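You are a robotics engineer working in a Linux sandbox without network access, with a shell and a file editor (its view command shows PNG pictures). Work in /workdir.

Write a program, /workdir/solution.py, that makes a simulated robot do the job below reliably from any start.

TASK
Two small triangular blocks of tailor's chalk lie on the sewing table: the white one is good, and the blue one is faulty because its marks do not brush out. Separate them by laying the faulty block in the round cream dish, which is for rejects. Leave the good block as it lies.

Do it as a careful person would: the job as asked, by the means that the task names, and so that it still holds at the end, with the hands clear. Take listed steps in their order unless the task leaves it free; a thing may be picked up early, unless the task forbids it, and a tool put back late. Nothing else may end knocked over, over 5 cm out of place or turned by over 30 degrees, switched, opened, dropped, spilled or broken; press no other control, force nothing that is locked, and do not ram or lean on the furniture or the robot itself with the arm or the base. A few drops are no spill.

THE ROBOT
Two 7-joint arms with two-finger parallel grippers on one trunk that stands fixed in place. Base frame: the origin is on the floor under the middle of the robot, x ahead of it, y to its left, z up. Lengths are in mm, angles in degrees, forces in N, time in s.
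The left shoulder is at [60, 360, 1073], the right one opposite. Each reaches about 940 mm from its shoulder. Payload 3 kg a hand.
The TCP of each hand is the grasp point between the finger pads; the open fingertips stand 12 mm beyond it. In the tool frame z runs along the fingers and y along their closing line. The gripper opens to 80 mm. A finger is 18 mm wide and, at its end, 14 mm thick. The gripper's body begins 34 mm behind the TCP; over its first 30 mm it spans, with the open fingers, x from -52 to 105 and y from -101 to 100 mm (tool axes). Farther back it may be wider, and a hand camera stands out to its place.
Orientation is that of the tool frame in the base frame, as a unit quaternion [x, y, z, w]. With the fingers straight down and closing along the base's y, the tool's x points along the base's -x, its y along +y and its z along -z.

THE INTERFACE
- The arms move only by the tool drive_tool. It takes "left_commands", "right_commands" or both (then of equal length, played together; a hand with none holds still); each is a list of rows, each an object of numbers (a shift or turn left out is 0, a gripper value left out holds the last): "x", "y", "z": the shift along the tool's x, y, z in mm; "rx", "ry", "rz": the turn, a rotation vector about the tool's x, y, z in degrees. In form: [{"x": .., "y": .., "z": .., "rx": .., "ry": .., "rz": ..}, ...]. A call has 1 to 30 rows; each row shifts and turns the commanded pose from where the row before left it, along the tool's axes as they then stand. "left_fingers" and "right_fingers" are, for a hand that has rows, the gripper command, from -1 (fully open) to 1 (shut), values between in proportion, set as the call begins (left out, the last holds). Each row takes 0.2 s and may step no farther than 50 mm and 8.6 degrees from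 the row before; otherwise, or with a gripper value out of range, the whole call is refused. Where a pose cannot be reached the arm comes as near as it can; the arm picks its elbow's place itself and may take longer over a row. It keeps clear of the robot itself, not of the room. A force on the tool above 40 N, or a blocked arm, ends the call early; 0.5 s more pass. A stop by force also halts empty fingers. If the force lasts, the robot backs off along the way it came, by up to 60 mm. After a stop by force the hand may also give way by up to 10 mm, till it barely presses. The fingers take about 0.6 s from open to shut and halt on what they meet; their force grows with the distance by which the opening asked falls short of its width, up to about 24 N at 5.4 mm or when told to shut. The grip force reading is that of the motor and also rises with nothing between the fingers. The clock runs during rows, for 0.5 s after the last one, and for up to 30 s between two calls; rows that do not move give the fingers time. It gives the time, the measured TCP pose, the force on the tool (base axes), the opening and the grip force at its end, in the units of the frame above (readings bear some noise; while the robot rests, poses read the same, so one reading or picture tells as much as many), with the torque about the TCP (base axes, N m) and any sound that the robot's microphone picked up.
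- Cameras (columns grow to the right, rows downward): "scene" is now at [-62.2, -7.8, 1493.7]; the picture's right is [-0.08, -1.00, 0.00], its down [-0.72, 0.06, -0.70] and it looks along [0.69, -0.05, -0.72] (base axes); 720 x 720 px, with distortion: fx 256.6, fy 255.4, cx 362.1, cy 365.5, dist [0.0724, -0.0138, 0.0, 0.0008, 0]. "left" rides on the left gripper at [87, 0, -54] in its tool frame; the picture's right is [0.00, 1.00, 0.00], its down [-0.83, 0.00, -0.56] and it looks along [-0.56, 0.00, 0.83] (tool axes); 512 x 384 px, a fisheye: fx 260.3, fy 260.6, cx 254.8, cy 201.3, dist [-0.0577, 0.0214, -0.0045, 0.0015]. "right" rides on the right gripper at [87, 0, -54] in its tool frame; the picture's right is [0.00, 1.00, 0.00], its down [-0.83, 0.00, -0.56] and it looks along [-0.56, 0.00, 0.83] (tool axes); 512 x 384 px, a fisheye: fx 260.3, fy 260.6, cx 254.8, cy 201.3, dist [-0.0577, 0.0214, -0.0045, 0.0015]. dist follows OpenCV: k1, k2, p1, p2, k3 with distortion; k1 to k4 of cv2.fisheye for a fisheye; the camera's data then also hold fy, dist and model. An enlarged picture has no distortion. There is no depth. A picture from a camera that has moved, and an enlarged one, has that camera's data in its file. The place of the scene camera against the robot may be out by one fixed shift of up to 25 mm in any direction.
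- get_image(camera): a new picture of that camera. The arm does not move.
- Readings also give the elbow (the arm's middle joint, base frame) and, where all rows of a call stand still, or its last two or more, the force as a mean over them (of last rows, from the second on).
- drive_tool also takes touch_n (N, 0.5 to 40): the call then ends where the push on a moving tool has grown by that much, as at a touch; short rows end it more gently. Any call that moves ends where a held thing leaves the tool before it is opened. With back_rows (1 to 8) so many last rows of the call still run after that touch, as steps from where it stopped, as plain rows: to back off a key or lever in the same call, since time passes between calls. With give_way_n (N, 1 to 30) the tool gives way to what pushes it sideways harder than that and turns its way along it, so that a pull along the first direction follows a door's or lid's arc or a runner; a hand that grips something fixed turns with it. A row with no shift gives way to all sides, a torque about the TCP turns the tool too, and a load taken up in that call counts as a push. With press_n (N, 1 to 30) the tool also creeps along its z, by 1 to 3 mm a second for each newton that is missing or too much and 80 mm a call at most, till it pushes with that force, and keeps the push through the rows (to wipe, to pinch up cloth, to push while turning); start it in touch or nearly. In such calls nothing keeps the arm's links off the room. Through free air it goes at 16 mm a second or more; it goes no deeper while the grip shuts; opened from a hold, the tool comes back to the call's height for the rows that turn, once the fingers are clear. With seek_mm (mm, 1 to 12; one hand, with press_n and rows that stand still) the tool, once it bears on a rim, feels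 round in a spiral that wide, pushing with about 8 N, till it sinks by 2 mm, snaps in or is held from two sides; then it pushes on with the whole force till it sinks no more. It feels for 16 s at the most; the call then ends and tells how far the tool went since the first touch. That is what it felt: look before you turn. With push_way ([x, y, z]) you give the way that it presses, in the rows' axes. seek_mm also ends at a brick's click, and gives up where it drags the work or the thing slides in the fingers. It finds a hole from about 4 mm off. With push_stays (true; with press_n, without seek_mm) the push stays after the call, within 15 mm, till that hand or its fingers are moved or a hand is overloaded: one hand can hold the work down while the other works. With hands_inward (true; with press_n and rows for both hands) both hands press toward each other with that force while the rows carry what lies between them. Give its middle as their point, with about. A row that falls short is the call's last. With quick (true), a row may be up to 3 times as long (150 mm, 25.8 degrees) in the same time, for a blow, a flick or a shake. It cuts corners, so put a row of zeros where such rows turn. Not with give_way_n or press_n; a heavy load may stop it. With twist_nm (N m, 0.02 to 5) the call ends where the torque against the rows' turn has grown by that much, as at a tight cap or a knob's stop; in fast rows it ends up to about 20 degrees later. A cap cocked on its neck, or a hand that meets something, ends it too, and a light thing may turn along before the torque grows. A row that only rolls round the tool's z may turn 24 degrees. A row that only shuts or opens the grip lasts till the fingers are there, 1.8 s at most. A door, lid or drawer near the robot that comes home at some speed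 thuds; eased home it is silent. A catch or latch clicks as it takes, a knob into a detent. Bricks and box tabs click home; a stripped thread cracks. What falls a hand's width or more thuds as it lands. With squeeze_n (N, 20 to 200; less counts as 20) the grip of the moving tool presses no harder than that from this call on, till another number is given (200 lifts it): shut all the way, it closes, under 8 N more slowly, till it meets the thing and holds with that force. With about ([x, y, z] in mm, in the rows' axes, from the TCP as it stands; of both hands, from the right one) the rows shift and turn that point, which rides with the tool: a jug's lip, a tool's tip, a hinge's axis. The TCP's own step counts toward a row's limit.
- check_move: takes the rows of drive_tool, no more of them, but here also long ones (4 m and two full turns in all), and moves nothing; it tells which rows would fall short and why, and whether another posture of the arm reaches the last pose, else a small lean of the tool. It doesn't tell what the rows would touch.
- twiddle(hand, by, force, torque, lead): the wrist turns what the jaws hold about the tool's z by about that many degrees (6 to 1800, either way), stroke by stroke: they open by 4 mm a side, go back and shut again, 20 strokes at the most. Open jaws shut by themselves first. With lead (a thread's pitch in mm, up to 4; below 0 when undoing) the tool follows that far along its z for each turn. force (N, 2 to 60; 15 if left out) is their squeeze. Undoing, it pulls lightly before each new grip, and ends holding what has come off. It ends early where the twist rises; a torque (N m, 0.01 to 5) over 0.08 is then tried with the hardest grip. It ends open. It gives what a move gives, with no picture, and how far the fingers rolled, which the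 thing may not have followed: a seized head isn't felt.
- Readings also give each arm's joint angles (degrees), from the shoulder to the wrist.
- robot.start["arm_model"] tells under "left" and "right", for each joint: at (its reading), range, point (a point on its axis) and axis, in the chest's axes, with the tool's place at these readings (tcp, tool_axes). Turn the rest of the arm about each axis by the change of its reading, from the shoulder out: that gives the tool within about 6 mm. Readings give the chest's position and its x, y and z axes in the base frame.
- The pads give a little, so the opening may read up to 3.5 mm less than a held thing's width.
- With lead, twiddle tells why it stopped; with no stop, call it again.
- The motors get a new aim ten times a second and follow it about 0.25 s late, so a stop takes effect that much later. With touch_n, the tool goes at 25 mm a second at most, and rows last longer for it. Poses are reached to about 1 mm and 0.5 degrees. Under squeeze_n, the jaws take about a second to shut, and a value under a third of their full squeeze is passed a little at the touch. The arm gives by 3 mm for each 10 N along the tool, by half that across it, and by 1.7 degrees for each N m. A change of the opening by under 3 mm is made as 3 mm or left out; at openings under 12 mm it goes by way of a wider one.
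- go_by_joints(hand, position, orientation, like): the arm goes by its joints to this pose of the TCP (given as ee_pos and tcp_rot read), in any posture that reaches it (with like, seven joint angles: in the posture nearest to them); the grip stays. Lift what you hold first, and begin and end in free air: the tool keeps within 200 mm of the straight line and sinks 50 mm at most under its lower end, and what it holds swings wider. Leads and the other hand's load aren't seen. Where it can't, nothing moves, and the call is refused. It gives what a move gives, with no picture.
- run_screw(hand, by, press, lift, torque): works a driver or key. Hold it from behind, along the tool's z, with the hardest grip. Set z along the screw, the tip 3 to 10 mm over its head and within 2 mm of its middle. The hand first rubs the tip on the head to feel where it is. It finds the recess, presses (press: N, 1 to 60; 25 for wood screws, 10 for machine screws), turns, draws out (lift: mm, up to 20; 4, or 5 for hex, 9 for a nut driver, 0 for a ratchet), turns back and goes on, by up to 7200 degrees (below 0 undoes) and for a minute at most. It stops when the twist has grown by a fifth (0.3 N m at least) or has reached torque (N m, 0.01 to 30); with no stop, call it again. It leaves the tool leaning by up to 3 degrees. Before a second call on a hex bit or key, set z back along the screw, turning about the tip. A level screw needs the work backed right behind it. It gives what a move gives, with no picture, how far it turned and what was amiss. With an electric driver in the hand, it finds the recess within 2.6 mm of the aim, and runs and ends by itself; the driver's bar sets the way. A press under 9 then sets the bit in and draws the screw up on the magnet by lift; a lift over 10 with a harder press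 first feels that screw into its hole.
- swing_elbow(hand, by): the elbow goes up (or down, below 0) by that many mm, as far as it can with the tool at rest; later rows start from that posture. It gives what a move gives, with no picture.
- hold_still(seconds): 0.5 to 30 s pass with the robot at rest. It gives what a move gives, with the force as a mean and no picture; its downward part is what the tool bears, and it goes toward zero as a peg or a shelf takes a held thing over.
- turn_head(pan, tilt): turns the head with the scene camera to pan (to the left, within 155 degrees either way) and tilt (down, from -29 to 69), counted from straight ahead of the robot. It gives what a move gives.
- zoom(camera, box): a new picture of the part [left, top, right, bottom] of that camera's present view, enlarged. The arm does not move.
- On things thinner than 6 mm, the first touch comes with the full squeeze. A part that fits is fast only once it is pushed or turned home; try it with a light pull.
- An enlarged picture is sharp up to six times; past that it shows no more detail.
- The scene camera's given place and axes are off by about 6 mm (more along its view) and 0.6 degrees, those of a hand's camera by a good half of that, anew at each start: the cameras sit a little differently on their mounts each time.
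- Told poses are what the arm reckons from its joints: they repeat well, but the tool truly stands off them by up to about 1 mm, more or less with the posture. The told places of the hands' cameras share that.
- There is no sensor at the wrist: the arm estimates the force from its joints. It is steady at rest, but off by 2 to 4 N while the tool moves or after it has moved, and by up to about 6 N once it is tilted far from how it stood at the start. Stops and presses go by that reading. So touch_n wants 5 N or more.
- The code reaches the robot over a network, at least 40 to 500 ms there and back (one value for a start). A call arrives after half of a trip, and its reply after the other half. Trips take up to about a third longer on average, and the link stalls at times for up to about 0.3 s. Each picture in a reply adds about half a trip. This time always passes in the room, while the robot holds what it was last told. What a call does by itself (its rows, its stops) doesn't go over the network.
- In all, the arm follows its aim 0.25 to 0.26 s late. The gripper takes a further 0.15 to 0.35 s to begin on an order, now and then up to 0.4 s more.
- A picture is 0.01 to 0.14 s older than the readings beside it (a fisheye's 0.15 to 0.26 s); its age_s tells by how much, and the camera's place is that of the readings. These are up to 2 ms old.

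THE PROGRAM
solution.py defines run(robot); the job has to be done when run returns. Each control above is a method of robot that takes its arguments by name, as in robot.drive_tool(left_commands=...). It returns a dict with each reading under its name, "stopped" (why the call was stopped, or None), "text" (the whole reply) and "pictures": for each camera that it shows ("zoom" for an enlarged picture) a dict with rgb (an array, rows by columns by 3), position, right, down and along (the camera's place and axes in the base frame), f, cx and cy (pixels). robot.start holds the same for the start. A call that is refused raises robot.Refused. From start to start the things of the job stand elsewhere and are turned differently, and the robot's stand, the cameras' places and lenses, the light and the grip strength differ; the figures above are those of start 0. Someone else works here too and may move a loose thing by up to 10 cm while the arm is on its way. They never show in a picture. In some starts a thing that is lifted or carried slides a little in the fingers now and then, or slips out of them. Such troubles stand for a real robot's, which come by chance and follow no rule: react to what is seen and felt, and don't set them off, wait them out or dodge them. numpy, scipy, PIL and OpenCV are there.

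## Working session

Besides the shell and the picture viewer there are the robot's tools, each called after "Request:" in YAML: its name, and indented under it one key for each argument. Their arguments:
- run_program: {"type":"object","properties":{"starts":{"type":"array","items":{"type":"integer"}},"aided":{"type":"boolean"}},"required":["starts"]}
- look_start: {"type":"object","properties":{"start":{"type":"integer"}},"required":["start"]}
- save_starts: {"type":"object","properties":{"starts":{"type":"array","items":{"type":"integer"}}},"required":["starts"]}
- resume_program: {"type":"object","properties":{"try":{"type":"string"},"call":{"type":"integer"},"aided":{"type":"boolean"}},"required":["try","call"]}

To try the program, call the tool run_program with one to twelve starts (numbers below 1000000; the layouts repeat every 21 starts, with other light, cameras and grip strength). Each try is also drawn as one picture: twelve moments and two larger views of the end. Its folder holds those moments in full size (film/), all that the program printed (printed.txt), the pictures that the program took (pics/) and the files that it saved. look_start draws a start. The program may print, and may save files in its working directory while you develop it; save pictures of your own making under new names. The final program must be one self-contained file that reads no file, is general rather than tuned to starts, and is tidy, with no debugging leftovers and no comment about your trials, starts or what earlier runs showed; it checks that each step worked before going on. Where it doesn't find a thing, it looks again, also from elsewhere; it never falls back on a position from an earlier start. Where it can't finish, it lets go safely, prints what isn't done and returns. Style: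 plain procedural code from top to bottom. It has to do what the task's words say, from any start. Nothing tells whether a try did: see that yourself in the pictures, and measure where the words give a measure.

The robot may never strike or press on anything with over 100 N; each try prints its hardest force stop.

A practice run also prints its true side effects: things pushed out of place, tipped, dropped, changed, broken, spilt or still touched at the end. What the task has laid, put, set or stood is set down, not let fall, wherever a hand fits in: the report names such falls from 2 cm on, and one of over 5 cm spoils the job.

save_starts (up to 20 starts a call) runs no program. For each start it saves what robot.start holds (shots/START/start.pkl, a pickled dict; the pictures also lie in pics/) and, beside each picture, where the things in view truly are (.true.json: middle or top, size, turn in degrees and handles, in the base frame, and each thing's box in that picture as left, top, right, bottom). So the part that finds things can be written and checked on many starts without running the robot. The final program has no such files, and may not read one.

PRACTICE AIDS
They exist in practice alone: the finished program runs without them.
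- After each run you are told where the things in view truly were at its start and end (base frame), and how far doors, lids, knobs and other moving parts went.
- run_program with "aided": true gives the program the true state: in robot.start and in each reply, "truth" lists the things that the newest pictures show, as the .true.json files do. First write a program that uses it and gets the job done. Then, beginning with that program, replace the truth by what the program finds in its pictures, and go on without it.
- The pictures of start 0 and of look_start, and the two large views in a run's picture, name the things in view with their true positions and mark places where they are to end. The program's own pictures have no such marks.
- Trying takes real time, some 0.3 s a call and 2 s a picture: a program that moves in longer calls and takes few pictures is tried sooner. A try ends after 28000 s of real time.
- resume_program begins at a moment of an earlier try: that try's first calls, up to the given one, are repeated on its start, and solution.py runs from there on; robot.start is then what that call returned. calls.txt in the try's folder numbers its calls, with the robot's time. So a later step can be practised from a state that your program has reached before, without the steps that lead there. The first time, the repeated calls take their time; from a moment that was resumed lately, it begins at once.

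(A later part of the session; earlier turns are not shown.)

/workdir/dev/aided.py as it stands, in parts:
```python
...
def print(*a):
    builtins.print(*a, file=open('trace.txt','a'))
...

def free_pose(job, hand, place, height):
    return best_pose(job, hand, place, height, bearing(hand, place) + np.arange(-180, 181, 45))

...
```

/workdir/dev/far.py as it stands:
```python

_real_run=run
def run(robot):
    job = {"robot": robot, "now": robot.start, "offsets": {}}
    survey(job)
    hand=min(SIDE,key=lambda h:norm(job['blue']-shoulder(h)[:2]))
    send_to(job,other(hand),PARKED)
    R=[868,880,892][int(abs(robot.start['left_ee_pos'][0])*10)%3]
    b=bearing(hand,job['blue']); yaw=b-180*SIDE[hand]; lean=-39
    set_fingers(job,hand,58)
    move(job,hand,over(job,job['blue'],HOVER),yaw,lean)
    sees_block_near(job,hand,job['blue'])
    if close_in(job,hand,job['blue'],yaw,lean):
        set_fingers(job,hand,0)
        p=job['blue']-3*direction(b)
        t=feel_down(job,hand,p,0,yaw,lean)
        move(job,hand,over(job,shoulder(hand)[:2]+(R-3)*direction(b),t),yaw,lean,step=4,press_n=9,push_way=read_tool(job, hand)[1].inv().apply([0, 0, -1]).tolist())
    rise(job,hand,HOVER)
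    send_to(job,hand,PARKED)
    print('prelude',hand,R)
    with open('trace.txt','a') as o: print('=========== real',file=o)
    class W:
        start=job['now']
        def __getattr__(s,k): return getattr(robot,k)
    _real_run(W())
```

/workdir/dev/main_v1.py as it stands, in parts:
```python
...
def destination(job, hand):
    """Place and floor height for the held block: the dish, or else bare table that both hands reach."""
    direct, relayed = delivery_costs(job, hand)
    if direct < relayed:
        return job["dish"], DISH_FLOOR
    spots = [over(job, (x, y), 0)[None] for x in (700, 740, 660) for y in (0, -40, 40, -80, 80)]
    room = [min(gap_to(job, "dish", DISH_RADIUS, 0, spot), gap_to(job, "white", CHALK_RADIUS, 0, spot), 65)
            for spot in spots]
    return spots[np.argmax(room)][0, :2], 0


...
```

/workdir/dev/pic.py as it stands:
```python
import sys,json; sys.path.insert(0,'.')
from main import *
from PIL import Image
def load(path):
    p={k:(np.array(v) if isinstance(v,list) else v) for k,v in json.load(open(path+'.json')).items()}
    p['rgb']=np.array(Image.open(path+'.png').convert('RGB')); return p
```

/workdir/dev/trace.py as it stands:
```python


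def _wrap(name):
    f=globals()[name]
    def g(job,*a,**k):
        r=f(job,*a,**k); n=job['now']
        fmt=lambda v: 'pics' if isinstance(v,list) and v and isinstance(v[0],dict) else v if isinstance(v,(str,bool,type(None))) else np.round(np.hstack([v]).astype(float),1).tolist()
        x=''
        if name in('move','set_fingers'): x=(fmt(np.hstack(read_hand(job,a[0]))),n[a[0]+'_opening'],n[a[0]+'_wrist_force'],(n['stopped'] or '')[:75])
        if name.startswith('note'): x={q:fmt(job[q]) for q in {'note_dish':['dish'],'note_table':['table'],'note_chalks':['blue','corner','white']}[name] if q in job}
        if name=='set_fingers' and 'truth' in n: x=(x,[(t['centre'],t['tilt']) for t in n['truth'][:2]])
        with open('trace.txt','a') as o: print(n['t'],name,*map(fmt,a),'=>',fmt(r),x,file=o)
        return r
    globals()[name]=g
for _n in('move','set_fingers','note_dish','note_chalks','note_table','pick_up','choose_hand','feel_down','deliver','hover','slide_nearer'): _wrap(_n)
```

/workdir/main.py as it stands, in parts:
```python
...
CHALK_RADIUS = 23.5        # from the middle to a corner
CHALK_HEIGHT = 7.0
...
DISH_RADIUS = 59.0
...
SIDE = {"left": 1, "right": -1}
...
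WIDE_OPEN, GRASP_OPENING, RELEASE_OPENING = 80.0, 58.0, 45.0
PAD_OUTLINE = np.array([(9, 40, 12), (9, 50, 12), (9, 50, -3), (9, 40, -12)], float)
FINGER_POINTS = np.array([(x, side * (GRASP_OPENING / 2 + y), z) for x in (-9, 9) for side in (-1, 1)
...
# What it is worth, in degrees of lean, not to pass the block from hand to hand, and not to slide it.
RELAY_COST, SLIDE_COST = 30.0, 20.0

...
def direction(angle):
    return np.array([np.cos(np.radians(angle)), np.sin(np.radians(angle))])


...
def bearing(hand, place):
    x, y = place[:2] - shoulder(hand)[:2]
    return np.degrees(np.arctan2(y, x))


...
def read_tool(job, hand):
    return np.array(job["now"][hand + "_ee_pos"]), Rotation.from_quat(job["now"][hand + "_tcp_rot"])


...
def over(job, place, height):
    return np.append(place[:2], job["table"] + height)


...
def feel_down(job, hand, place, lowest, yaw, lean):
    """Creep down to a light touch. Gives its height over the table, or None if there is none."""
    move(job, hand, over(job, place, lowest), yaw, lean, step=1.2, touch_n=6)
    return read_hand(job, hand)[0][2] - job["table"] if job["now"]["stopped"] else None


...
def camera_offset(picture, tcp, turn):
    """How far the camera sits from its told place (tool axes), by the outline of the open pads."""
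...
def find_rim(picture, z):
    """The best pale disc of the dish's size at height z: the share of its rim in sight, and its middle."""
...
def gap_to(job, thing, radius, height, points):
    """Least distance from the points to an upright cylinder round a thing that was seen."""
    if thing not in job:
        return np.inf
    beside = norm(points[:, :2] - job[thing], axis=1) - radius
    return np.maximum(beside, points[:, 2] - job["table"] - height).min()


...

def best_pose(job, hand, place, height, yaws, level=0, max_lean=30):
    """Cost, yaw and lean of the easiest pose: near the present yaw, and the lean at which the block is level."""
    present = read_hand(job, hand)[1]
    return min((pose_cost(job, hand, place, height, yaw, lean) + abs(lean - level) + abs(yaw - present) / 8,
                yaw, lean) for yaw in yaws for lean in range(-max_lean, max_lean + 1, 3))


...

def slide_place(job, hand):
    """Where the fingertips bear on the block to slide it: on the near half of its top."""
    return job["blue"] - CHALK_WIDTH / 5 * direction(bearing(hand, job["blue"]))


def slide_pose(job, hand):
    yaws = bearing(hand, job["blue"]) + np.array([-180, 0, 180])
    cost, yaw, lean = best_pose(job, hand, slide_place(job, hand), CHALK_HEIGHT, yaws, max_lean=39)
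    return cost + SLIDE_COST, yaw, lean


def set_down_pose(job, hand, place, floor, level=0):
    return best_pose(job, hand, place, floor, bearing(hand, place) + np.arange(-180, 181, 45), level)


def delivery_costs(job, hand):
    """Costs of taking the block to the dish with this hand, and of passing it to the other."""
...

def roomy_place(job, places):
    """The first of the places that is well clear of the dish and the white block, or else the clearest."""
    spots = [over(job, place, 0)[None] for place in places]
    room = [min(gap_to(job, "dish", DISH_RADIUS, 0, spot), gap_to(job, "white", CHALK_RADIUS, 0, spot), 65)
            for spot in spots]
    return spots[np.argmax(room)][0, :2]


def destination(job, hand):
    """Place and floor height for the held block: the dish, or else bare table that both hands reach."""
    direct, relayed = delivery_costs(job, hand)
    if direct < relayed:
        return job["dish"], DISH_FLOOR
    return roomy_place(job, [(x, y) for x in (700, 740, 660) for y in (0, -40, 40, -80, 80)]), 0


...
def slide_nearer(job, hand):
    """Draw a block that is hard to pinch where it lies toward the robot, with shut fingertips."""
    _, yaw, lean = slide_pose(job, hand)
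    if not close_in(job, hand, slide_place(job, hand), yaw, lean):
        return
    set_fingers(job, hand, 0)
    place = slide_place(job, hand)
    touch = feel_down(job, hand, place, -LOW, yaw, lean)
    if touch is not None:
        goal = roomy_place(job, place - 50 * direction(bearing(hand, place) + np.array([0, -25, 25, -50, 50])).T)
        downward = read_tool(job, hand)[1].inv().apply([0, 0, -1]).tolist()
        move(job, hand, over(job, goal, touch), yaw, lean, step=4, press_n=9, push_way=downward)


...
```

View /workdir/dev/a.png

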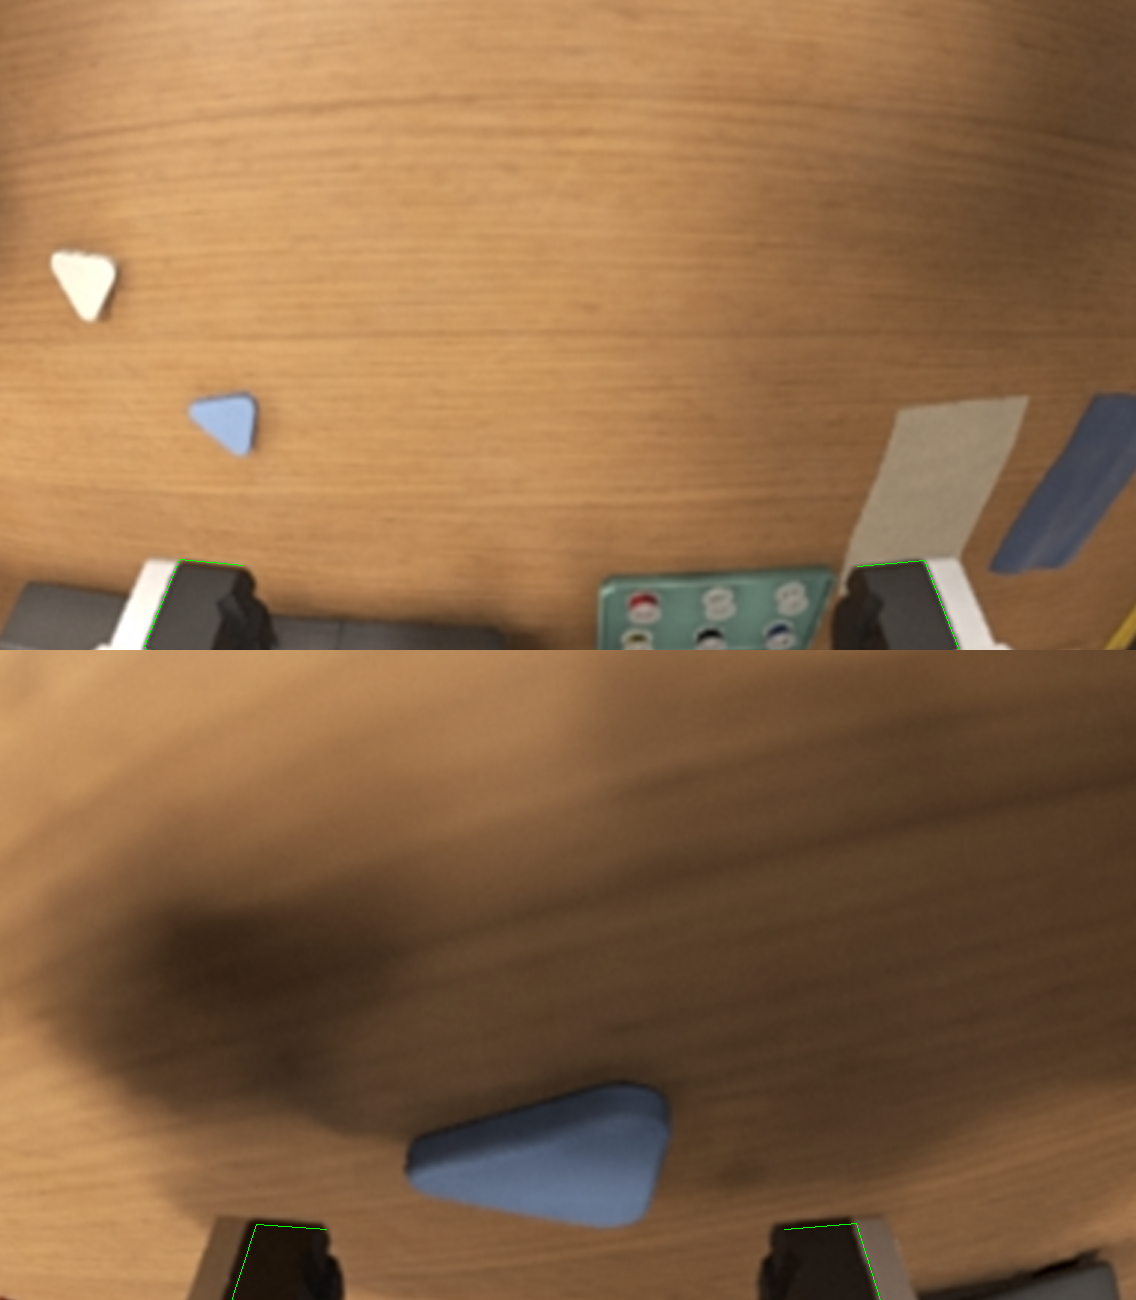

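```bash
cd /workdir && cat > dev/err.py <<'E'
import glob,json,re,sys,numpy as np
def d(a): return np.array([np.cos(np.radians(a)),np.sin(np.radians(a))])
for f in sorted(sum((glob.glob(f'runs/{p}_start*/trace.txt') for p in sys.argv[1:]),[])):
    s=int(re.search(r'start(\d+)',f).group(1))
    t=json.load(open(f'shots/{s%21}/pics/000_scene.true.json'))['things'][0]
    c=np.array(t['centre'][:2])-4*d(t['yaw']+90)
    out=[];yaw=0;lean=0;tab=None
    for l in open(f):
        m=re.match(r'\S+ move \w+ \[.*?\] \[(\S+)\] \[(\S+)\]',l)
        if m: yaw,lean=map(float,m.groups())
        m=re.search(r"'table': \[(\S+)\]",l)
        if m: tab=float(m.group(1))
        m=re.search(r"note_chalks pics => \[1.0\] \{'blue': \[(\S+), (\S+)\], 'corner': \[(\S+)\]",l)
        if m:
            e=np.array(list(map(float,m.groups()[:2])))-c
            out.append(f"({e@d(yaw):5.1f},{e@d(yaw+90):5.1f},{(float(m.group(3))-t['yaw']-90+60)%120-60:3.0f})")
        if re.search(r'set_fingers \w+ \[0.0\]',l): break
    print(f[5:-10],tab,f'{yaw:6.0f}{lean:4.0f}',*out[:8])
E
python3 dev/err.py 009 010 011 012
```

```text
009_start105 750.5    -42   0 ( -1.9,  1.7, -0) ( -1.5,  0.1, -1) ( -2.9,  0.3, -1) ( -1.6,  0.0, -2)
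009_start108 749.3     38   0 ( -1.7,  1.2, -0) ( -1.3,  1.1, -0) ( 84.5,-45.4,  6) ( 36.8,-88.9,  6) ( 37.5,-88.9,  6) ( 35.5,-88.9,  7)
009_start109 750.2     38  12 ( -1.7, -0.1, -0) ( -1.4, -0.2,  1) ( -3.4, -1.0,  0) ( -4.1, -0.9,  0)
009_start110 748.0    -43   0 ( -0.4,  0.6, -0) ( -1.0,  0.7, -1) (  0.1,  0.5, -1) ( -2.9,  0.9, -2)
009_start112 747.8     12   0 ( -3.5,  3.9,  0) ( -2.4,  1.3,  1) ( -1.4,  0.8,  0) ( -4.5,  0.2,  1)
009_start113 751.9    -42   0 ( -0.4, -0.5, -0) ( -1.9,  0.0, -0) ( 19.2,-59.8, -6) ( 51.5,-30.8, -6) ( 50.9,-30.1, -6) ( 52.6,-30.2, -6)
009_start114 748.7     -7   0 ( -2.3, -0.5,  0) ( -1.4,  0.1, -0) ( -0.2,  0.1,  0) ( -2.7, -0.1,  0)
009_start115 752.1   -201 -30 ( -5.1, -0.4,  0) ( -4.6, -0.7,  1) ( 78.1,-25.6, -1) ( 68.0,-52.9, -1) (-92.5, 24.1, -1) ( 67.9,-52.6, -1) (-92.2, 24.4, -1) ( 68.2,-52.6, -1)
010_start115 752.2    -20   0 ( -5.1, -0.4,  0) ( -4.5, -0.6,  0) ( -6.0, -0.1,  1) ( -3.4, -0.5,  2)
011_start115 752.2   -201 -39 ( -5.1, -0.4,  0) ( -3.3,  1.0,  1) ( -3.3,  1.5,  1)
011_start116 748.3    191 -39 ( -0.6,  0.7, -0) ( -0.3,  0.2, -0) ( -0.4,  0.1,  0)
011_start124 749.6   -182 -39 ( -3.6, -2.0,  0) ( -1.9,  2.2,  0) ( -1.3,  2.0,  0)
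012_start106 752.9   -203 -39 ( -3.0, -4.8,  0) ( -3.3, -0.6,  0) ( -2.8, -0.9, -0)
012_start115 752.2   -201 -39 ( -5.1, -0.4,  0) ( -3.1,  0.8,  1) ( -3.2,  1.4,  1)
012_start116 748.2    191 -39 ( -0.3,  0.7, -1) ( -0.3,  0.3, -0) ( -0.3,  0.2,  0)
012_start124 749.1   -182 -39 ( -3.3, -1.6,  0) ( -1.7,  1.9, -0) ( -1.0,  2.1,  0)
```

```bash
cd /workdir && cat > dev/m9.py <<'E'
from pic import *
import pickle
from multiprocessing import Pool
def one(s):
    d=pickle.load(open(f'shots/{s}/start.pkl','rb')); r=[]
    for h in SIDE:
        job={'now':d}; tcp,turn=read_tool(job,h); p=d['pictures'][h]
        r.append([*camera_offset(p,tcp,turn),*turn.inv().apply(p['position']-tcp)])
    return r
R=np.vstack(Pool().map(one,range(80)))
ray=np.array([-78,0,66]);ray=ray/norm(ray);perp=np.array([ray[2],0,-ray[0]])
print(R.mean(0).round(2),np.median(R,0).round(2),R.std(0).round(2))
for n,v in(('ray',ray),('perp',perp)): print(n,(R[:,:3]@v).mean(),(R[:,:3]@v).std())
E
nproc; time python3 dev/m9.py
```

```text
2
[  0.96   0.33   1.16  86.58  -0.11 -53.44] [  1.     0.4    1.    86.5   -0.18 -53.31] [2.85 2.29 3.57 0.7  0.63 1.05]
ray 0.01702938636592637 3.8249842911554826
perp 1.4985860002015232 2.5003890042179022
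real	0m8.608s
user	0m13.453s
sys	0m2.904s
```

```bash
cd /workdir && python3 - <<'E'
s=open('main.py').read()
def rep(a,b):
    global s
    assert s.count(a)==1,a
    s=s.replace(a,b)
rep('[(9, 40, 12), (9, 50, 12), (9, 50, -3), (9, 40, -12)]','[(8, 40, 10.8), (8, 50, 10.8), (8, 50, -4), (8, 40, -13)]')
rep('RELAY_COST, SLIDE_COST = 30.0, 20.0','RELAY_COST, SLIDE_COST = 30.0, 100.0')
rep(', level=0, max_lean=30):',', level=0):')
rep('range(-max_lean, max_lean + 1, 3)','range(-39, 40, 3)')
rep('''    yaws = bearing(hand, job["blue"]) + np.array([-180, 0, 180])
    cost, yaw, lean = best_pose(job, hand, slide_place(job, hand), CHALK_HEIGHT, yaws, max_lean=39)
''','''    cost, yaw, lean = free_pose(job, hand, slide_place(job, hand), CHALK_HEIGHT)
''')
rep('''def set_down_pose(job, hand, place, floor, level=0):
    return best_pose(job, hand, place, floor, bearing(hand, place) + np.arange(-180, 181, 45), level)


''','')
rep('def slide_place(job','''def free_pose(job, hand, place, height, level=0):
    """The best pose at a place where any yaw will do."""
    return best_pose(job, hand, place, height, bearing(hand, place) + np.arange(-180, 181, 30), level)


def slide_place(job''')
s=s.replace('set_down_pose(','free_pose(')
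rep('CHALK_WIDTH / 5 * direction','6 * direction')
rep('''        goal = roomy_place(job, place - 50 * direction(bearing(hand, place) + np.array([0, -25, 25, -50, 50])).T)
''','''        goal = place - 20 * direction(bearing(hand, place))
''')
a=s.index('def roomy_place');b=s.index('def destination');s=s[:a]+s[b:]
rep('''    return roomy_place(job, [(x, y) for x in (700, 740, 660) for y in (0, -40, 40, -80, 80)]), 0
''','''    spots = [over(job, (x, y), 0)[None] for x in (700, 740, 660) for y in (0, -40, 40, -80, 80)]
    room = [min(gap_to(job, "dish", DISH_RADIUS, 0, spot), gap_to(job, "white", CHALK_RADIUS, 0, spot), 65)
            for spot in spots]
    return spots[np.argmax(room)][0, :2], 0
''')
rep('Draw a block that is hard to pinch where it lies toward the robot, with shut fingertips.',"Draw a block that can't be pinched where it lies a little nearer, with shut fingertips.")
open('main.py','w').write(s)
t=open('dev/far.py').read()
t=t.replace("feel_down(job,hand,p,0,","feel_down(job,hand,p,-10,").replace("[868,880,892]","[878,888,892]")
open('dev/far.py','w').write(t)
E
python3 dev/m9.py; cat main.py dev/trace.py dev/far.py > solution.py
```

```text
[-1.400e-01  3.300e-01  7.000e-02  8.658e+01 -1.100e-01 -5.344e+01] [  0.     0.4    0.    86.5   -0.18 -53.31] [2.84 2.29 3.56 0.7  0.63 1.05]
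ray 0.1535580874030949 3.8131319261477037
perp -0.033324747457459405 2.4968648919781593
```

Request:
run_program:
  starts: [115,116,118,106]
  aided: true

```text
start 115: the program ran to its end; ended at 128 s after 50 calls; force stops 0; side effects: none; picture: runs/013_start115/film.png
truly, at the start (base frame, mm): tailor chalk middle [795.0, 84.0, 753.0], turned 40.0 degrees; button dish middle [702.0, -128.0, 767.0], turned -70.0 degrees; tailor chalk middle [779.0, -10.0, 753.0], turned -102.0 degrees; pen cap middle [864.0, -317.0, 757.0], turned -18.0 degrees; felt pen middle [882.0, -259.0, 756.0], turned -18.0 degrees
truly, at the end (base frame, mm): tailor chalk middle [700.0, -119.0, 760.0], turned 23.0 degrees; button dish middle [702.0, -128.0, 767.0], turned -70.0 degrees; tailor chalk middle [779.0, -10.0, 753.0], turned -102.0 degrees; pen cap middle [864.0, -317.0, 757.0], turned -18.0 degrees; felt pen middle [882.0, -259.0, 756.0], turned -18.0 degrees; stitch length dial middle [1044.0, -91.0, 984.0], turned to 100.0 degrees (shut 0.0, open 200.0); stitch selector dial middle [1043.0, -122.0, 904.0], turned to 60.0 degrees (shut 0.0, open 180.0); reverse lever middle [1045.0, -74.0, 910.0], slid to -0.0 (shut 0.0, open 20.0); thread tension dial middle [1071.0, 104.0, 1020.0], turned to 41.1 degrees (shut 0.0, open 110.0); bobbin middle [1009.0, 282.0, 760.0], turned -90.0 degrees; stitch width dial middle [1071.0, -94.0, 1020.0], turned to 0.0 degrees (shut 0.0, open 88.0); empty bobbin middle [1009.0, 330.0, 760.0], turned -90.0 degrees; bobbin cover middle [1053.0, 140.0, 822.0], slid to 0.0 (shut 0.0, open 32.0); lint brush middle [1011.0, -300.0, 754.0], turned 10.0 degrees; sewing pedal middle [959.0, -460.0, 787.0],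 turned to -0.0 degrees (shut 0.0, open 12.0); fabric swatch middle [939.0, 458.0, 750.0], its own corners [[856.0, 501.0, 750.0], [862.0, 413.0, 750.0], [1021.0, 416.0, 750.0], [1015.0, 505.0, 750.0]], 100% lying open
truly, parts that move: thread tension dial turns from 0 (shut) to 110 (open) degrees: 41.1 at the start, 41.1 to 41.1 on the way, 41.1 at the end; bobbin cover slides from 0 (shut) to 32 (open) mm: 0 at the start, 0 to 0 on the way, 0 at the end; needle bar slides from 0 (shut) to 26 (open) mm: 0 at the start, 0 to 0 on the way, 0 at the end; needle position dial turns from 0 (shut) to 48 (open) degrees: 24 at the start, 24 to 24 on the way, 24 at the end; stitch length dial turns from 0 (shut) to 200 (open) degrees: 100 at the start, 100 to 100 on the way, 100 at the end; stitch selector dial turns from 0 (shut) to 180 (open) degrees: 60 at the start, 60 to 60 on the way, 60 at the end; reverse lever slides from 0 (shut) to 20 (open) mm: -0 at the start, -0 to -0 on the way, -0 at the end; stitch width dial turns from 0 (shut) to 88 (open) degrees: 0 at the start, 0 to 0 on the way, 0 at the end
prelude left 888
Done: the blue block lies in the dish.

start 116: the program ran to its end; ended at 111 s after 45 calls; force stops 0; side effects: none; picture: runs/013_start116/film.png
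truly, at the start (base frame, mm): tailor chalk middle [851.0, -203.0, 753.0], turned -62.0 degrees; button dish middle [692.0, -182.0, 767.0], turned -95.0 degrees; tailor chalk middle [668.0, 282.0, 753.0], turned -111.0 degrees
truly, at the end (base frame, mm): tailor chalk middle [689.0, -176.0, 760.0], turned -75.0 degrees; button dish middle [692.0, -182.0, 767.0], turned -95.0 degrees; tailor chalk middle [668.0, 282.0, 753.0], turned -111.0 degrees; pen cap middle [914.0, -317.0, 757.0], turned -18.0 degrees; felt pen middle [932.0, -258.0, 756.0], turned -18.0 degrees; stitch length dial middle [1094.0, -91.0, 984.0], turned to 100.0 degrees (shut 0.0, open 200.0); stitch selector dial middle [1093.0, -122.0, 904.0], turned to 60.0 degrees (shut 0.0, open 180.0); reverse lever middle [1095.0, -74.0, 910.0], slid to -0.0 (shut 0.0, open 20.0); bobbin middle [1059.0, 283.0, 760.0], turned -90.0 degrees; thread tension dial middle [1121.0, 104.0, 1020.0], turned to 41.1 degrees (shut 0.0, open 110.0); sewing pedal middle [1009.0, -460.0, 787.0], turned to -0.0 degrees (shut 0.0, open 12.0); empty bobbin middle [1059.0, 330.0, 760.0], turned -90.0 degrees; fabric swatch middle [989.0, 458.0, 750.0], its own corners [[906.0, 501.0, 750.0], [912.0, 413.0, 750.0], [1071.0, 417.0, 750.0], [1065.0, 505.0, 750.0]], 100% lying open; lint brush middle [1061.0, -300.0, 754.0], turned 10.0 degrees
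truly, parts that move: stitch length dial turns from 0 (shut) to 200 (open) degrees: 100 at the start, 100 to 100 on the way, 100 at the end; stitch selector dial turns from 0 (shut) to 180 (open) degrees: 60 at the start, 60 to 60 on the way, 60 at the end; reverse lever slides from 0 (shut) to 20 (open) mm: -0 at the start, -0 to -0 on the way, -0 at the end; sewing pedal turns from 0 (shut) to 12 (open) degrees: -0 at the start, -0 to -0 on the way, -0 at the end; power switch slides from 0 (shut) to 9 (open) mm: -0 at the start, -0 to -0 on the way, -0 at the end; handwheel turns from 0 (shut) to 360 (open) degrees: -0 at the start, -0 to -0 on the way, -0 at the end; accessory drawer slides from 0 (shut) to 95 (open) mm: 0 at the start, 0 to 0 on the way, 0 at the end; bobbin cover slides from 0 (shut) to 32 (open) mm: 0 at the start, 0 to 0 on the way, 0 at the end
prelude right 878
Done: the blue block lies in the dish.

start 118: the program ran to its end; ended at 150 s after 63 calls; force stops 0; side effects: chalk blue was dropped, not set down; tailor chalk was let fall 8 cm into its place; picture: runs/013_start118/film.png
truly, at the start (base frame, mm): tailor chalk middle [873.0, 333.0, 753.0], turned -96.0 degrees; button dish middle [737.0, -34.0, 767.0], turned 143.0 degrees; tailor chalk middle [745.0, 494.0, 753.0], turned 134.0 degrees
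truly, at the end (base frame, mm): tailor chalk middle [728.0, -40.0, 760.0], turned -168.0 degrees; button dish middle [737.0, -34.0, 767.0], turned 143.0 degrees; tailor chalk middle [745.0, 494.0, 753.0], turned 134.0 degrees; pen cap middle [914.0, -267.0, 757.0], turned -18.0 degrees; felt pen middle [932.0, -209.0, 756.0], turned -18.0 degrees; sewing pedal middle [1009.0, -410.0, 787.0], turned to -0.0 degrees (shut 0.0, open 12.0); foot control middle [1010.0, -410.0, 763.0], turned -90.0 degrees; stitch selector dial middle [1093.0, -72.0, 904.0], turned to 60.0 degrees (shut 0.0, open 180.0); stitch length dial middle [1094.0, -41.0, 984.0], turned to 100.0 degrees (shut 0.0, open 200.0); lint brush middle [1061.0, -250.0, 754.0], turned 10.0 degrees; bobbin cover middle [1103.0, 190.0, 822.0], slid to 0.0 (shut 0.0, open 32.0); bobbin middle [1059.0, 332.0, 760.0], turned -90.0 degrees
truly, parts that move: sewing pedal turns from 0 (shut) to 12 (open) degrees: -0 at the start, -0 to -0 on the way, -0 at the end; stitch selector dial turns from 0 (shut) to 180 (open) degrees: 60 at the start, 60 to 60 on the way, 60 at the end; stitch length dial turns from 0 (shut) to 200 (open) degrees: 100 at the start, 100 to 100 on the way, 100 at the end; thread tension dial turns from 0 (shut) to 110 (open) degrees: 41.1 at the start, 41.1 to 41.1 on the way, 41.1 at the end; bobbin cover slides from 0 (shut) to 32 (open) mm: 0 at the start, 0 to 0 on the way, 0 at the end; needle bar slides from 0 (shut) to 26 (open) mm: 0 at the start, 0 to 0 on the way, 0 at the end; presser foot slides from 0 (shut) to 9 (open) mm: 8 at the start, 8 to 8 on the way, 8 at the end; feed dog slides from -3 (shut) to 3 (open) mm: -0 at the start, -0 to -0 on the way, -0 at the end
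prelude left 888
Done: the blue block lies in the dish.

start 106: the program ran to its end; ended at 90 s after 45 calls; force stops 0; side effects: none; picture: runs/013_start106/film.png
truly, at the start (base frame, mm): tailor chalk middle [818.0, 44.0, 753.0], turned 46.0 degrees; button dish middle [670.0, -19.0, 767.0], turned 90.0 degrees; tailor chalk middle [671.0, 473.0, 753.0], turned 151.0 degrees; pen cap middle [864.0, -317.0, 757.0], turned -18.0 degrees; felt pen middle [882.0, -258.0, 756.0], turned -18.0 degrees
truly, at the end (base frame, mm): tailor chalk middle [670.0, -12.0, 760.0], turned 28.0 degrees; button dish middle [670.0, -19.0, 767.0], turned 90.0 degrees; tailor chalk middle [671.0, 473.0, 753.0], turned 151.0 degrees; pen cap middle [864.0, -317.0, 757.0], turned -18.0 degrees; felt pen middle [882.0, -258.0, 756.0], turned -18.0 degrees; stitch length dial middle [1044.0, -91.0, 984.0], turned to 100.0 degrees (shut 0.0, open 200.0); stitch selector dial middle [1043.0, -122.0, 904.0], turned to 60.0 degrees (shut 0.0, open 180.0); reverse lever middle [1045.0, -74.0, 910.0], slid to -0.0 (shut 0.0, open 20.0); thread tension dial middle [1071.0, 104.0, 1020.0], turned to 41.1 degrees (shut 0.0, open 110.0); stitch width dial middle [1071.0, -93.0, 1020.0], turned to 0.0 degrees (shut 0.0, open 88.0); bobbin middle [1009.0, 283.0, 760.0], turned -90.0 degrees; empty bobbin middle [1009.0, 330.0, 760.0], turned -90.0 degrees; lint brush middle [1011.0, -300.0, 754.0], turned 10.0 degrees; sewing pedal middle [959.0, -460.0, 787.0], turned to -0.0 degrees (shut 0.0, open 12.0); bobbin cover middle [1053.0, 140.0, 822.0], slid to 0.0 (shut 0.0, open 32.0); fabric swatch middle [939.0, 458.0, 750.0], its own corners [[856.0, 501.0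, 750.0], [862.0, 413.0, 750.0], [1021.0, 417.0, 750.0], [1015.0, 505.0, 750.0]], 100% lying open
truly, parts that move: stitch length dial turns from 0 (shut) to 200 (open) degrees: 100 at the start, 100 to 100 on the way, 100 at the end; stitch selector dial turns from 0 (shut) to 180 (open) degrees: 60 at the start, 60 to 60 on the way, 60 at the end; reverse lever slides from 0 (shut) to 20 (open) mm: -0 at the start, -0 to -0 on the way, -0 at the end; stitch width dial turns from 0 (shut) to 88 (open) degrees: 0 at the start, 0 to 0 on the way, 0 at the end; sewing pedal turns from 0 (shut) to 12 (open) degrees: -0 at the start, -0 to -0 on the way, -0 at the end; handwheel turns from 0 (shut) to 360 (open) degrees: -0 at the start, -0 to -0 on the way, -0 at the end; needle position dial turns from 0 (shut) to 48 (open) degrees: 24 at the start, 24 to 24 on the way, 24 at the end; thread tension dial turns from 0 (shut) to 110 (open) degrees: 41.1 at the start, 41.1 to 41.1 on the way, 41.1 at the end
prelude left 888
Done: the blue block lies in the dish.
```

```bash
cd /workdir && sed -n '/=== real/,$p' runs/013_start118/trace.txt | sed -n '/hover/,$p' | grep -v note_dish | cut -c1-185; for s in 115 116 106; do echo $s; sed -n '/=== real/,/deliver/p' runs/013_start$s/trace.txt | grep -E 'feel_down|set_fingers \w+ .(0|45)|slide' | cut -c1-185; done
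```

```text
64.4 hover left => True 
67.0 move left [938.0, 331.2, 798.7] [-181.9] [-36.0] => True ([938.2, 331.5, 799.5, -181.7, -36.1], 57.7, [0.1, -1.1, -2.0], '')
69.7 move left [938.0, 331.2, 767.7] [-181.9] [-36.0] => True ([937.4, 330.9, 767.4, -181.8, -36.3], 57.7, [-0.9, 0.3, -1.5], '')
69.7 note_chalks pics => [1.0] {'blue': [943.9, 330.7], 'corner': [-5.7], 'white': [746.0, 494.7]}
72.2 set_fingers left [0.0] => None (([937.4, 331.0, 767.4, -181.8, -36.3], 0.0, [-0.7, 0.2, -1.6], ''), [([947.0, 331.0, 753.0], 0), ([737.0, -34.0, 767.0], 0)])
75.5 move left [937.9, 330.9, 737.7] [-181.9] [-36.0] => False ([938.1, 331.0, 757.5, -181.8, -35.9], 0.0, [-1.6, -0.5, -2.3], 'stopped in row 12 (left hand): the force on the tool chan
75.5 feel_down left [937.9, 330.9] [-15.0] [-181.9] [-36.0] => [4.8] 
77.8 move left [917.9, 331.5, 757.5] [-181.9] [-36.0] => True ([920.9, 330.8, 757.4, -181.7, -36.8], 0.0, [5.3, 0.2, 10.0], '')
77.8 slide_nearer left => None 
80.5 move left [920.9, 330.8, 847.7] [-181.7] [-36.8] => False ([919.7, 331.6, 838.0, -181.6, -36.0], 0.0, [0.8, -0.4, -1.1], '')
86.9 move left [700.0, 230.0, 990.0] [0.0] [0.0] => True ([699.6, 230.4, 990.3, -0.3, -0.2], 80.1, [-0.5, -0.2, -2.6], '')
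89.8 move right [700.0, -230.0, 990.0] [0.0] [0.0] => True ([699.6, -229.4, 989.4, 0.1, -0.1], 80.1, [-1.6, 0.3, 0.4], '')
89.8 note_chalks pics => [1.0] {'blue': [923.4, 331.0], 'corner': [-6.9], 'white': [746.1, 494.8]}
89.8 choose_hand => left 
94.1 move right [500.0, -450.0, 1020.0] [0.0] [0.0] => True ([499.8, -450.0, 1020.3, 0.0, -0.0], 80.1, [0.7, 2.1, 1.3], '')
95.6 set_fingers left [58.0] => None (([699.5, 230.7, 990.1, -0.3, -0.2], 58.1, [0.5, -0.7, -1.9], ''), [([931.0, 332.0, 753.0], 0), ([737.0, -34.0, 767.0], 0)])
101.2 move left [923.4, 331.0, 847.7] [-156.9] [-30.0] => True ([923.8, 332.1, 848.4, -156.9, -30.2], 58.1, [-0.1, 0.0, -2.6], '')
101.2 note_chalks pics => [1.0] {'blue': [927.4, 331.1], 'corner': [-5.8], 'white': [746.1, 494.8]}
101.2 hover left => True 
103.8 move left [925.8, 334.7, 798.7] [-155.8] [-30.0] => True ([925.2, 334.8, 798.5, -155.8, -30.1], 58.1, [0.5, 0.1, -2.9], '')
106.5 move left [925.8, 334.7, 767.7] [-155.8] [-30.0] => True ([925.7, 334.5, 767.6, -155.8, -30.2], 58.1, [1.1, -0.8, -1.6], '')
106.5 note_chalks pics => [1.0] {'blue': [927.7, 330.9], 'corner': [-6.5], 'white': [746.1, 494.8]}
111.6 move left [925.8, 334.7, 737.7] [-155.8] [-30.0] => False ([925.9, 333.9, 750.6, -155.8, -29.6], 58.1, [-0.1, 0.3, 0.5], 'stopped in row 18 (left hand): the force on the tool chan
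111.6 feel_down left [925.8, 334.7] [-15.0] [-155.8] [-30.0] => [-2.1] 
112.8 move left [925.8, 334.7, 752.1] [-155.8] [-30.0] => True ([925.5, 335.2, 751.5, -155.8, -30.1], 58.1, [0.1, -0.5, -0.3], '')
112.8 note_chalks pics => [1.0] {'blue': [927.0, 330.4], 'corner': [-6.6], 'white': [746.1, 494.8]}
115.4 set_fingers left [0.0] => None (([925.4, 335.1, 751.4, -155.8, -30.1], 37.4, [0.0, -0.5, -0.5], ''), [([931.0, 331.0, 754.0], 0), ([737.0, -34.0, 767.0], 0)])
117.3 move left [925.4, 335.1, 796.6] [-155.8] [-30.1] => True ([925.8, 334.6, 797.3, -155.8, -30.2], 37.4, [2.8, -0.2, -1.0], '')
117.3 pick_up left => True 
122.6 move left [735.0, -34.0, 805.1] [-150.3] [-9.0] => True ([734.8, -33.3, 804.8, -150.6, -8.8], 37.1, [0.4, 0.3, -1.6], '')
122.6 note_chalks pics => False {'blue': [927.0, 330.4], 'corner': [-6.6], 'white': [746.1, 494.8]}
126.8 move left [734.8, -33.3, 940.6] [-150.6] [-8.8] => True ([734.0, -33.8, 941.1, -150.1, -8.9], 36.8, [1.0, 0.3, -4.3], '')
130.5 move left [735.0, -35.5, 805.1] [-150.4] [-9.0] => True ([735.0, -35.0, 805.2, -150.5, -9.2], 36.8, [-1.1, 0.1, -1.5], '')
130.5 note_chalks pics => False {'blue': [927.0, 330.4], 'corner': [-6.6], 'white': [746.1, 494.8]}
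134.7 move left [735.0, -35.0, 940.6] [-150.5] [-9.2] => True ([734.9, -35.2, 940.3, -150.5, -9.2], 36.8, [0.5, -0.9, -3.0], '')
138.3 move left [736.5, -35.5, 805.1] [-150.3] [-9.0] => False ([736.4, -35.8, 806.9, -150.5, -9.0], 0.0, [-0.3, -1.2, -1.3], 'stopped in row 8 (left hand): the held thing left the tool
138.3 deliver left => None 
140.2 move left [736.4, -35.8, 845.6] [-150.5] [-9.0] => True ([736.3, -35.7, 845.8, -150.5, -9.0], 0.0, [-0.4, 1.0, -4.0], '')
145.6 move left [700.0, 230.0, 990.0] [0.0] [0.0] => True ([699.4, 231.3, 988.8, 0.1, 0.2], 79.8, [0.5, -2.5, -2.7], '')
148.6 move right [700.0, -230.0, 990.0] [0.0] [0.0] => True ([700.5, -230.3, 989.5, 0.1, -0.1], 80.1, [-0.9, 0.3, 0.4], '')
148.6 note_chalks pics => [1.0] {'blue': [727.5, -31.0], 'corner': [41.9], 'white': [746.6, 496.5]}
115
84.9 feel_down left [869.1, 49.1] [-15.0] [-200.1] [-30.0] => [-3.2] 
89.2 set_fingers left [0.0] => None (([868.8, 49.8, 750.7, -200.3, -29.8], 37.3, [0.1, 0.7, 0.5], ''), [([866.0, 57.0, 754.0], 0), ([702.0, -128.0, 767.0], 0)])
107.4 feel_down left [702.0, -128.5] [2.0] [-217.3] [-8.9] => [9.3] 
110.2 set_fingers left [45.0] => None (([702.1, -128.5, 764.2, -217.3, -9.1], 45.2, [1.6, 0.3, -1.2], ''), [([700.0, -119.0, 760.0], 0), ([702.0, -128.0, 767.0], 0)])
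116
76.4 feel_down right [918.1, -193.1] [-15.0] [178.5] [-33.0] => [0.5] 
80.5 set_fingers right [0.0] => None (([918.4, -193.2, 751.0, 178.3, -33.2], 37.5, [-1.3, 1.8, -1.6], ''), [([923.0, -187.0, 754.0], 0), ([692.0, -182.0, 767.0], 0)])
94.0 feel_down right [688.5, -181.0] [2.0] [165.9] [-8.8] => [14.2] 
96.7 set_fingers right [45.0] => None (([688.2, -181.5, 766.5, 165.9, -8.8], 45.3, [0.0, 1.2, -1.0], ''), [([689.0, -176.0, 760.0], 0), ([692.0, -182.0, 767.0], 0)])
106
60.1 feel_down left [791.3, 122.1] [-15.0] [-29.7] [0.0] => [-4.7] 
65.0 set_fingers left [0.0] => None (([795.1, 120.5, 751.0, -29.7, -0.1], 37.1, [-0.1, 0.1, 0.3], ''), [([797.0, 127.0, 754.0], 0), ([670.0, -19.0, 767.0], 0)])
77.5 feel_down left [669.0, -19.0] [2.0] [-32.0] [0.3] => [8.5] 
80.0 set_fingers left [45.0] => None (([668.6, -18.5, 764.3, -32.0, 0.3], 44.9, [-0.2, 0.2, -0.3], ''), [([670.0, -12.0, 760.0], 0), ([670.0, -19.0, 767.0], 0)])
```

```bash
cd /workdir && cat > dev/m10.py <<'E'
from pic import *
import glob,re
ims=[]
for d in sorted(glob.glob('runs/009_*')+glob.glob('runs/01[0-9]_*')):
    s=int(re.search(r'start(\d+)',d).group(1))
    dish=np.array(json.load(open(f'shots/{s%21}/pics/000_scene.true.json'))['things'][1]['centre'][:2])
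    for f in sorted(glob.glob(d+'/pics/*t.json')):
        p=load(f[:-5])
        if p['position'][2]<885 and p['position'][2]>835:
            R=np.array([p['right'],p['down'],p['along']]).T@np.array([[0,1,0],[-.828,0,-.561],[-.561,0,.828]])
            tcp=p['position']-R@[86.5,0,-53.4]
            if norm(tcp[:2]-dish)<15:
                h=f.split('_')[-1][:-5]; p0=load(d+'/pics/000_'+h)
                R0=Rotation.from_matrix(np.array([p0['right'],p0['down'],p0['along']]).T@np.array([[0,1,0],[-.828,0,-.561],[-.561,0,.828]]))
                p['position']=p['position']+R@camera_offset(p0,p0['position']-R0.apply([86.5,0,-53.4]),R0)
                print(f,[(round(a,2),(b-dish).round().tolist()) for a,b in (find_rim(p,750+z) for z in (26.5,29,31.5,34))])
                ims.append(cv2.resize(p['rgb'],(384,288),interpolation=cv2.INTER_AREA))
while len(ims)%4: ims.append(ims[0]*0)
Image.fromarray(np.vstack([np.hstack(ims[i:i+4]) for i in range(0,len(ims),4)])).save('dev/a.png')
E
python3 dev/m10.py | sed 's/np.float64//g'
```

```text
runs/009_start105/pics/022_left.json [((0.51), [0.0, -4.0]), ((0.62), [-2.0, -2.0]), ((0.62), [-2.0, -1.0]), ((0.43), [-3.0, 0.0])]
runs/009_start108/pics/038_right.json [((0.38), [2.0, 1.0]), ((0.55), [1.0, -0.0]), ((0.64), [-0.0, -0.0]), ((0.63), [-0.0, -0.0])]
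runs/009_start109/pics/025_right.json [((0.32), [15.0, -7.0]), ((0.44), [2.0, 0.0]), ((0.63), [2.0, 0.0]), ((0.59), [-2.0, 0.0])]
runs/009_start110/pics/022_left.json [((0.5), [2.0, 0.0]), ((0.74), [2.0, 0.0]), ((0.74), [0.0, 2.0]), ((0.61), [-2.0, 2.0])]
runs/009_start112/pics/022_right.json [((0.48), [2.0, 3.0]), ((0.66), [0.0, 3.0]), ((0.68), [-1.0, 3.0]), ((0.64), [-1.0, 3.0])]
runs/009_start113/pics/038_left.json [((0.53), [3.0, -0.0]), ((0.66), [2.0, -0.0]), ((0.69), [2.0, 1.0]), ((0.57), [0.0, 1.0])]
runs/009_start114/pics/055_right.json [((0.44), [2.0, 2.0]), ((0.55), [2.0, 1.0]), ((0.62), [0.0, -0.0]), ((0.6), [0.0, -0.0])]
runs/010_start115/pics/024_left.json [((0.48), [2.0, -2.0]), ((0.64), [0.0, -0.0]), ((0.6), [0.0, -0.0]), ((0.42), [0.0, 1.0])]
runs/011_start115/pics/050_left.json [((0.49), [2.0, -4.0]), ((0.65), [2.0, -2.0]), ((0.63), [0.0, -0.0]), ((0.44), [0.0, 1.0])]
runs/011_start116/pics/072_right.json [((0.43), [1.0, 2.0]), ((0.55), [1.0, 1.0]), ((0.67), [-0.0, 1.0]), ((0.59), [-2.0, -0.0])]
runs/012_start124/pics/064_left.json [((0.53), [2.0, 1.0]), ((0.67), [1.0, -0.0]), ((0.69), [-0.0, -0.0]), ((0.46), [-2.0, -0.0])]
runs/013_start106/pics/043_left.json [((0.65), [0.0, 0.0]), ((0.74), [0.0, 0.0]), ((0.65), [-1.0, 2.0]), ((0.41), [-1.0, 2.0])]
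runs/013_start115/pics/052_left.json [((0.51), [0.0, -0.0]), ((0.53), [-2.0, 1.0]), ((0.55), [0.0, -0.0]), ((0.47), [0.0, -2.0])]
runs/013_start118/pics/067_left.json [((0.19), [-4.0, 3.0]), ((0.33), [-2.0, 2.0]), ((0.31), [-2.0, 2.0]), ((0.24), [-0.0, 3.0])]
runs/013_start118/pics/073_left.json [((0.26), [-4.0, 2.0]), ((0.3), [-4.0, 2.0]), ((0.34), [-2.0, 2.0]), ((0.23), [-0.0, 2.0])]
```

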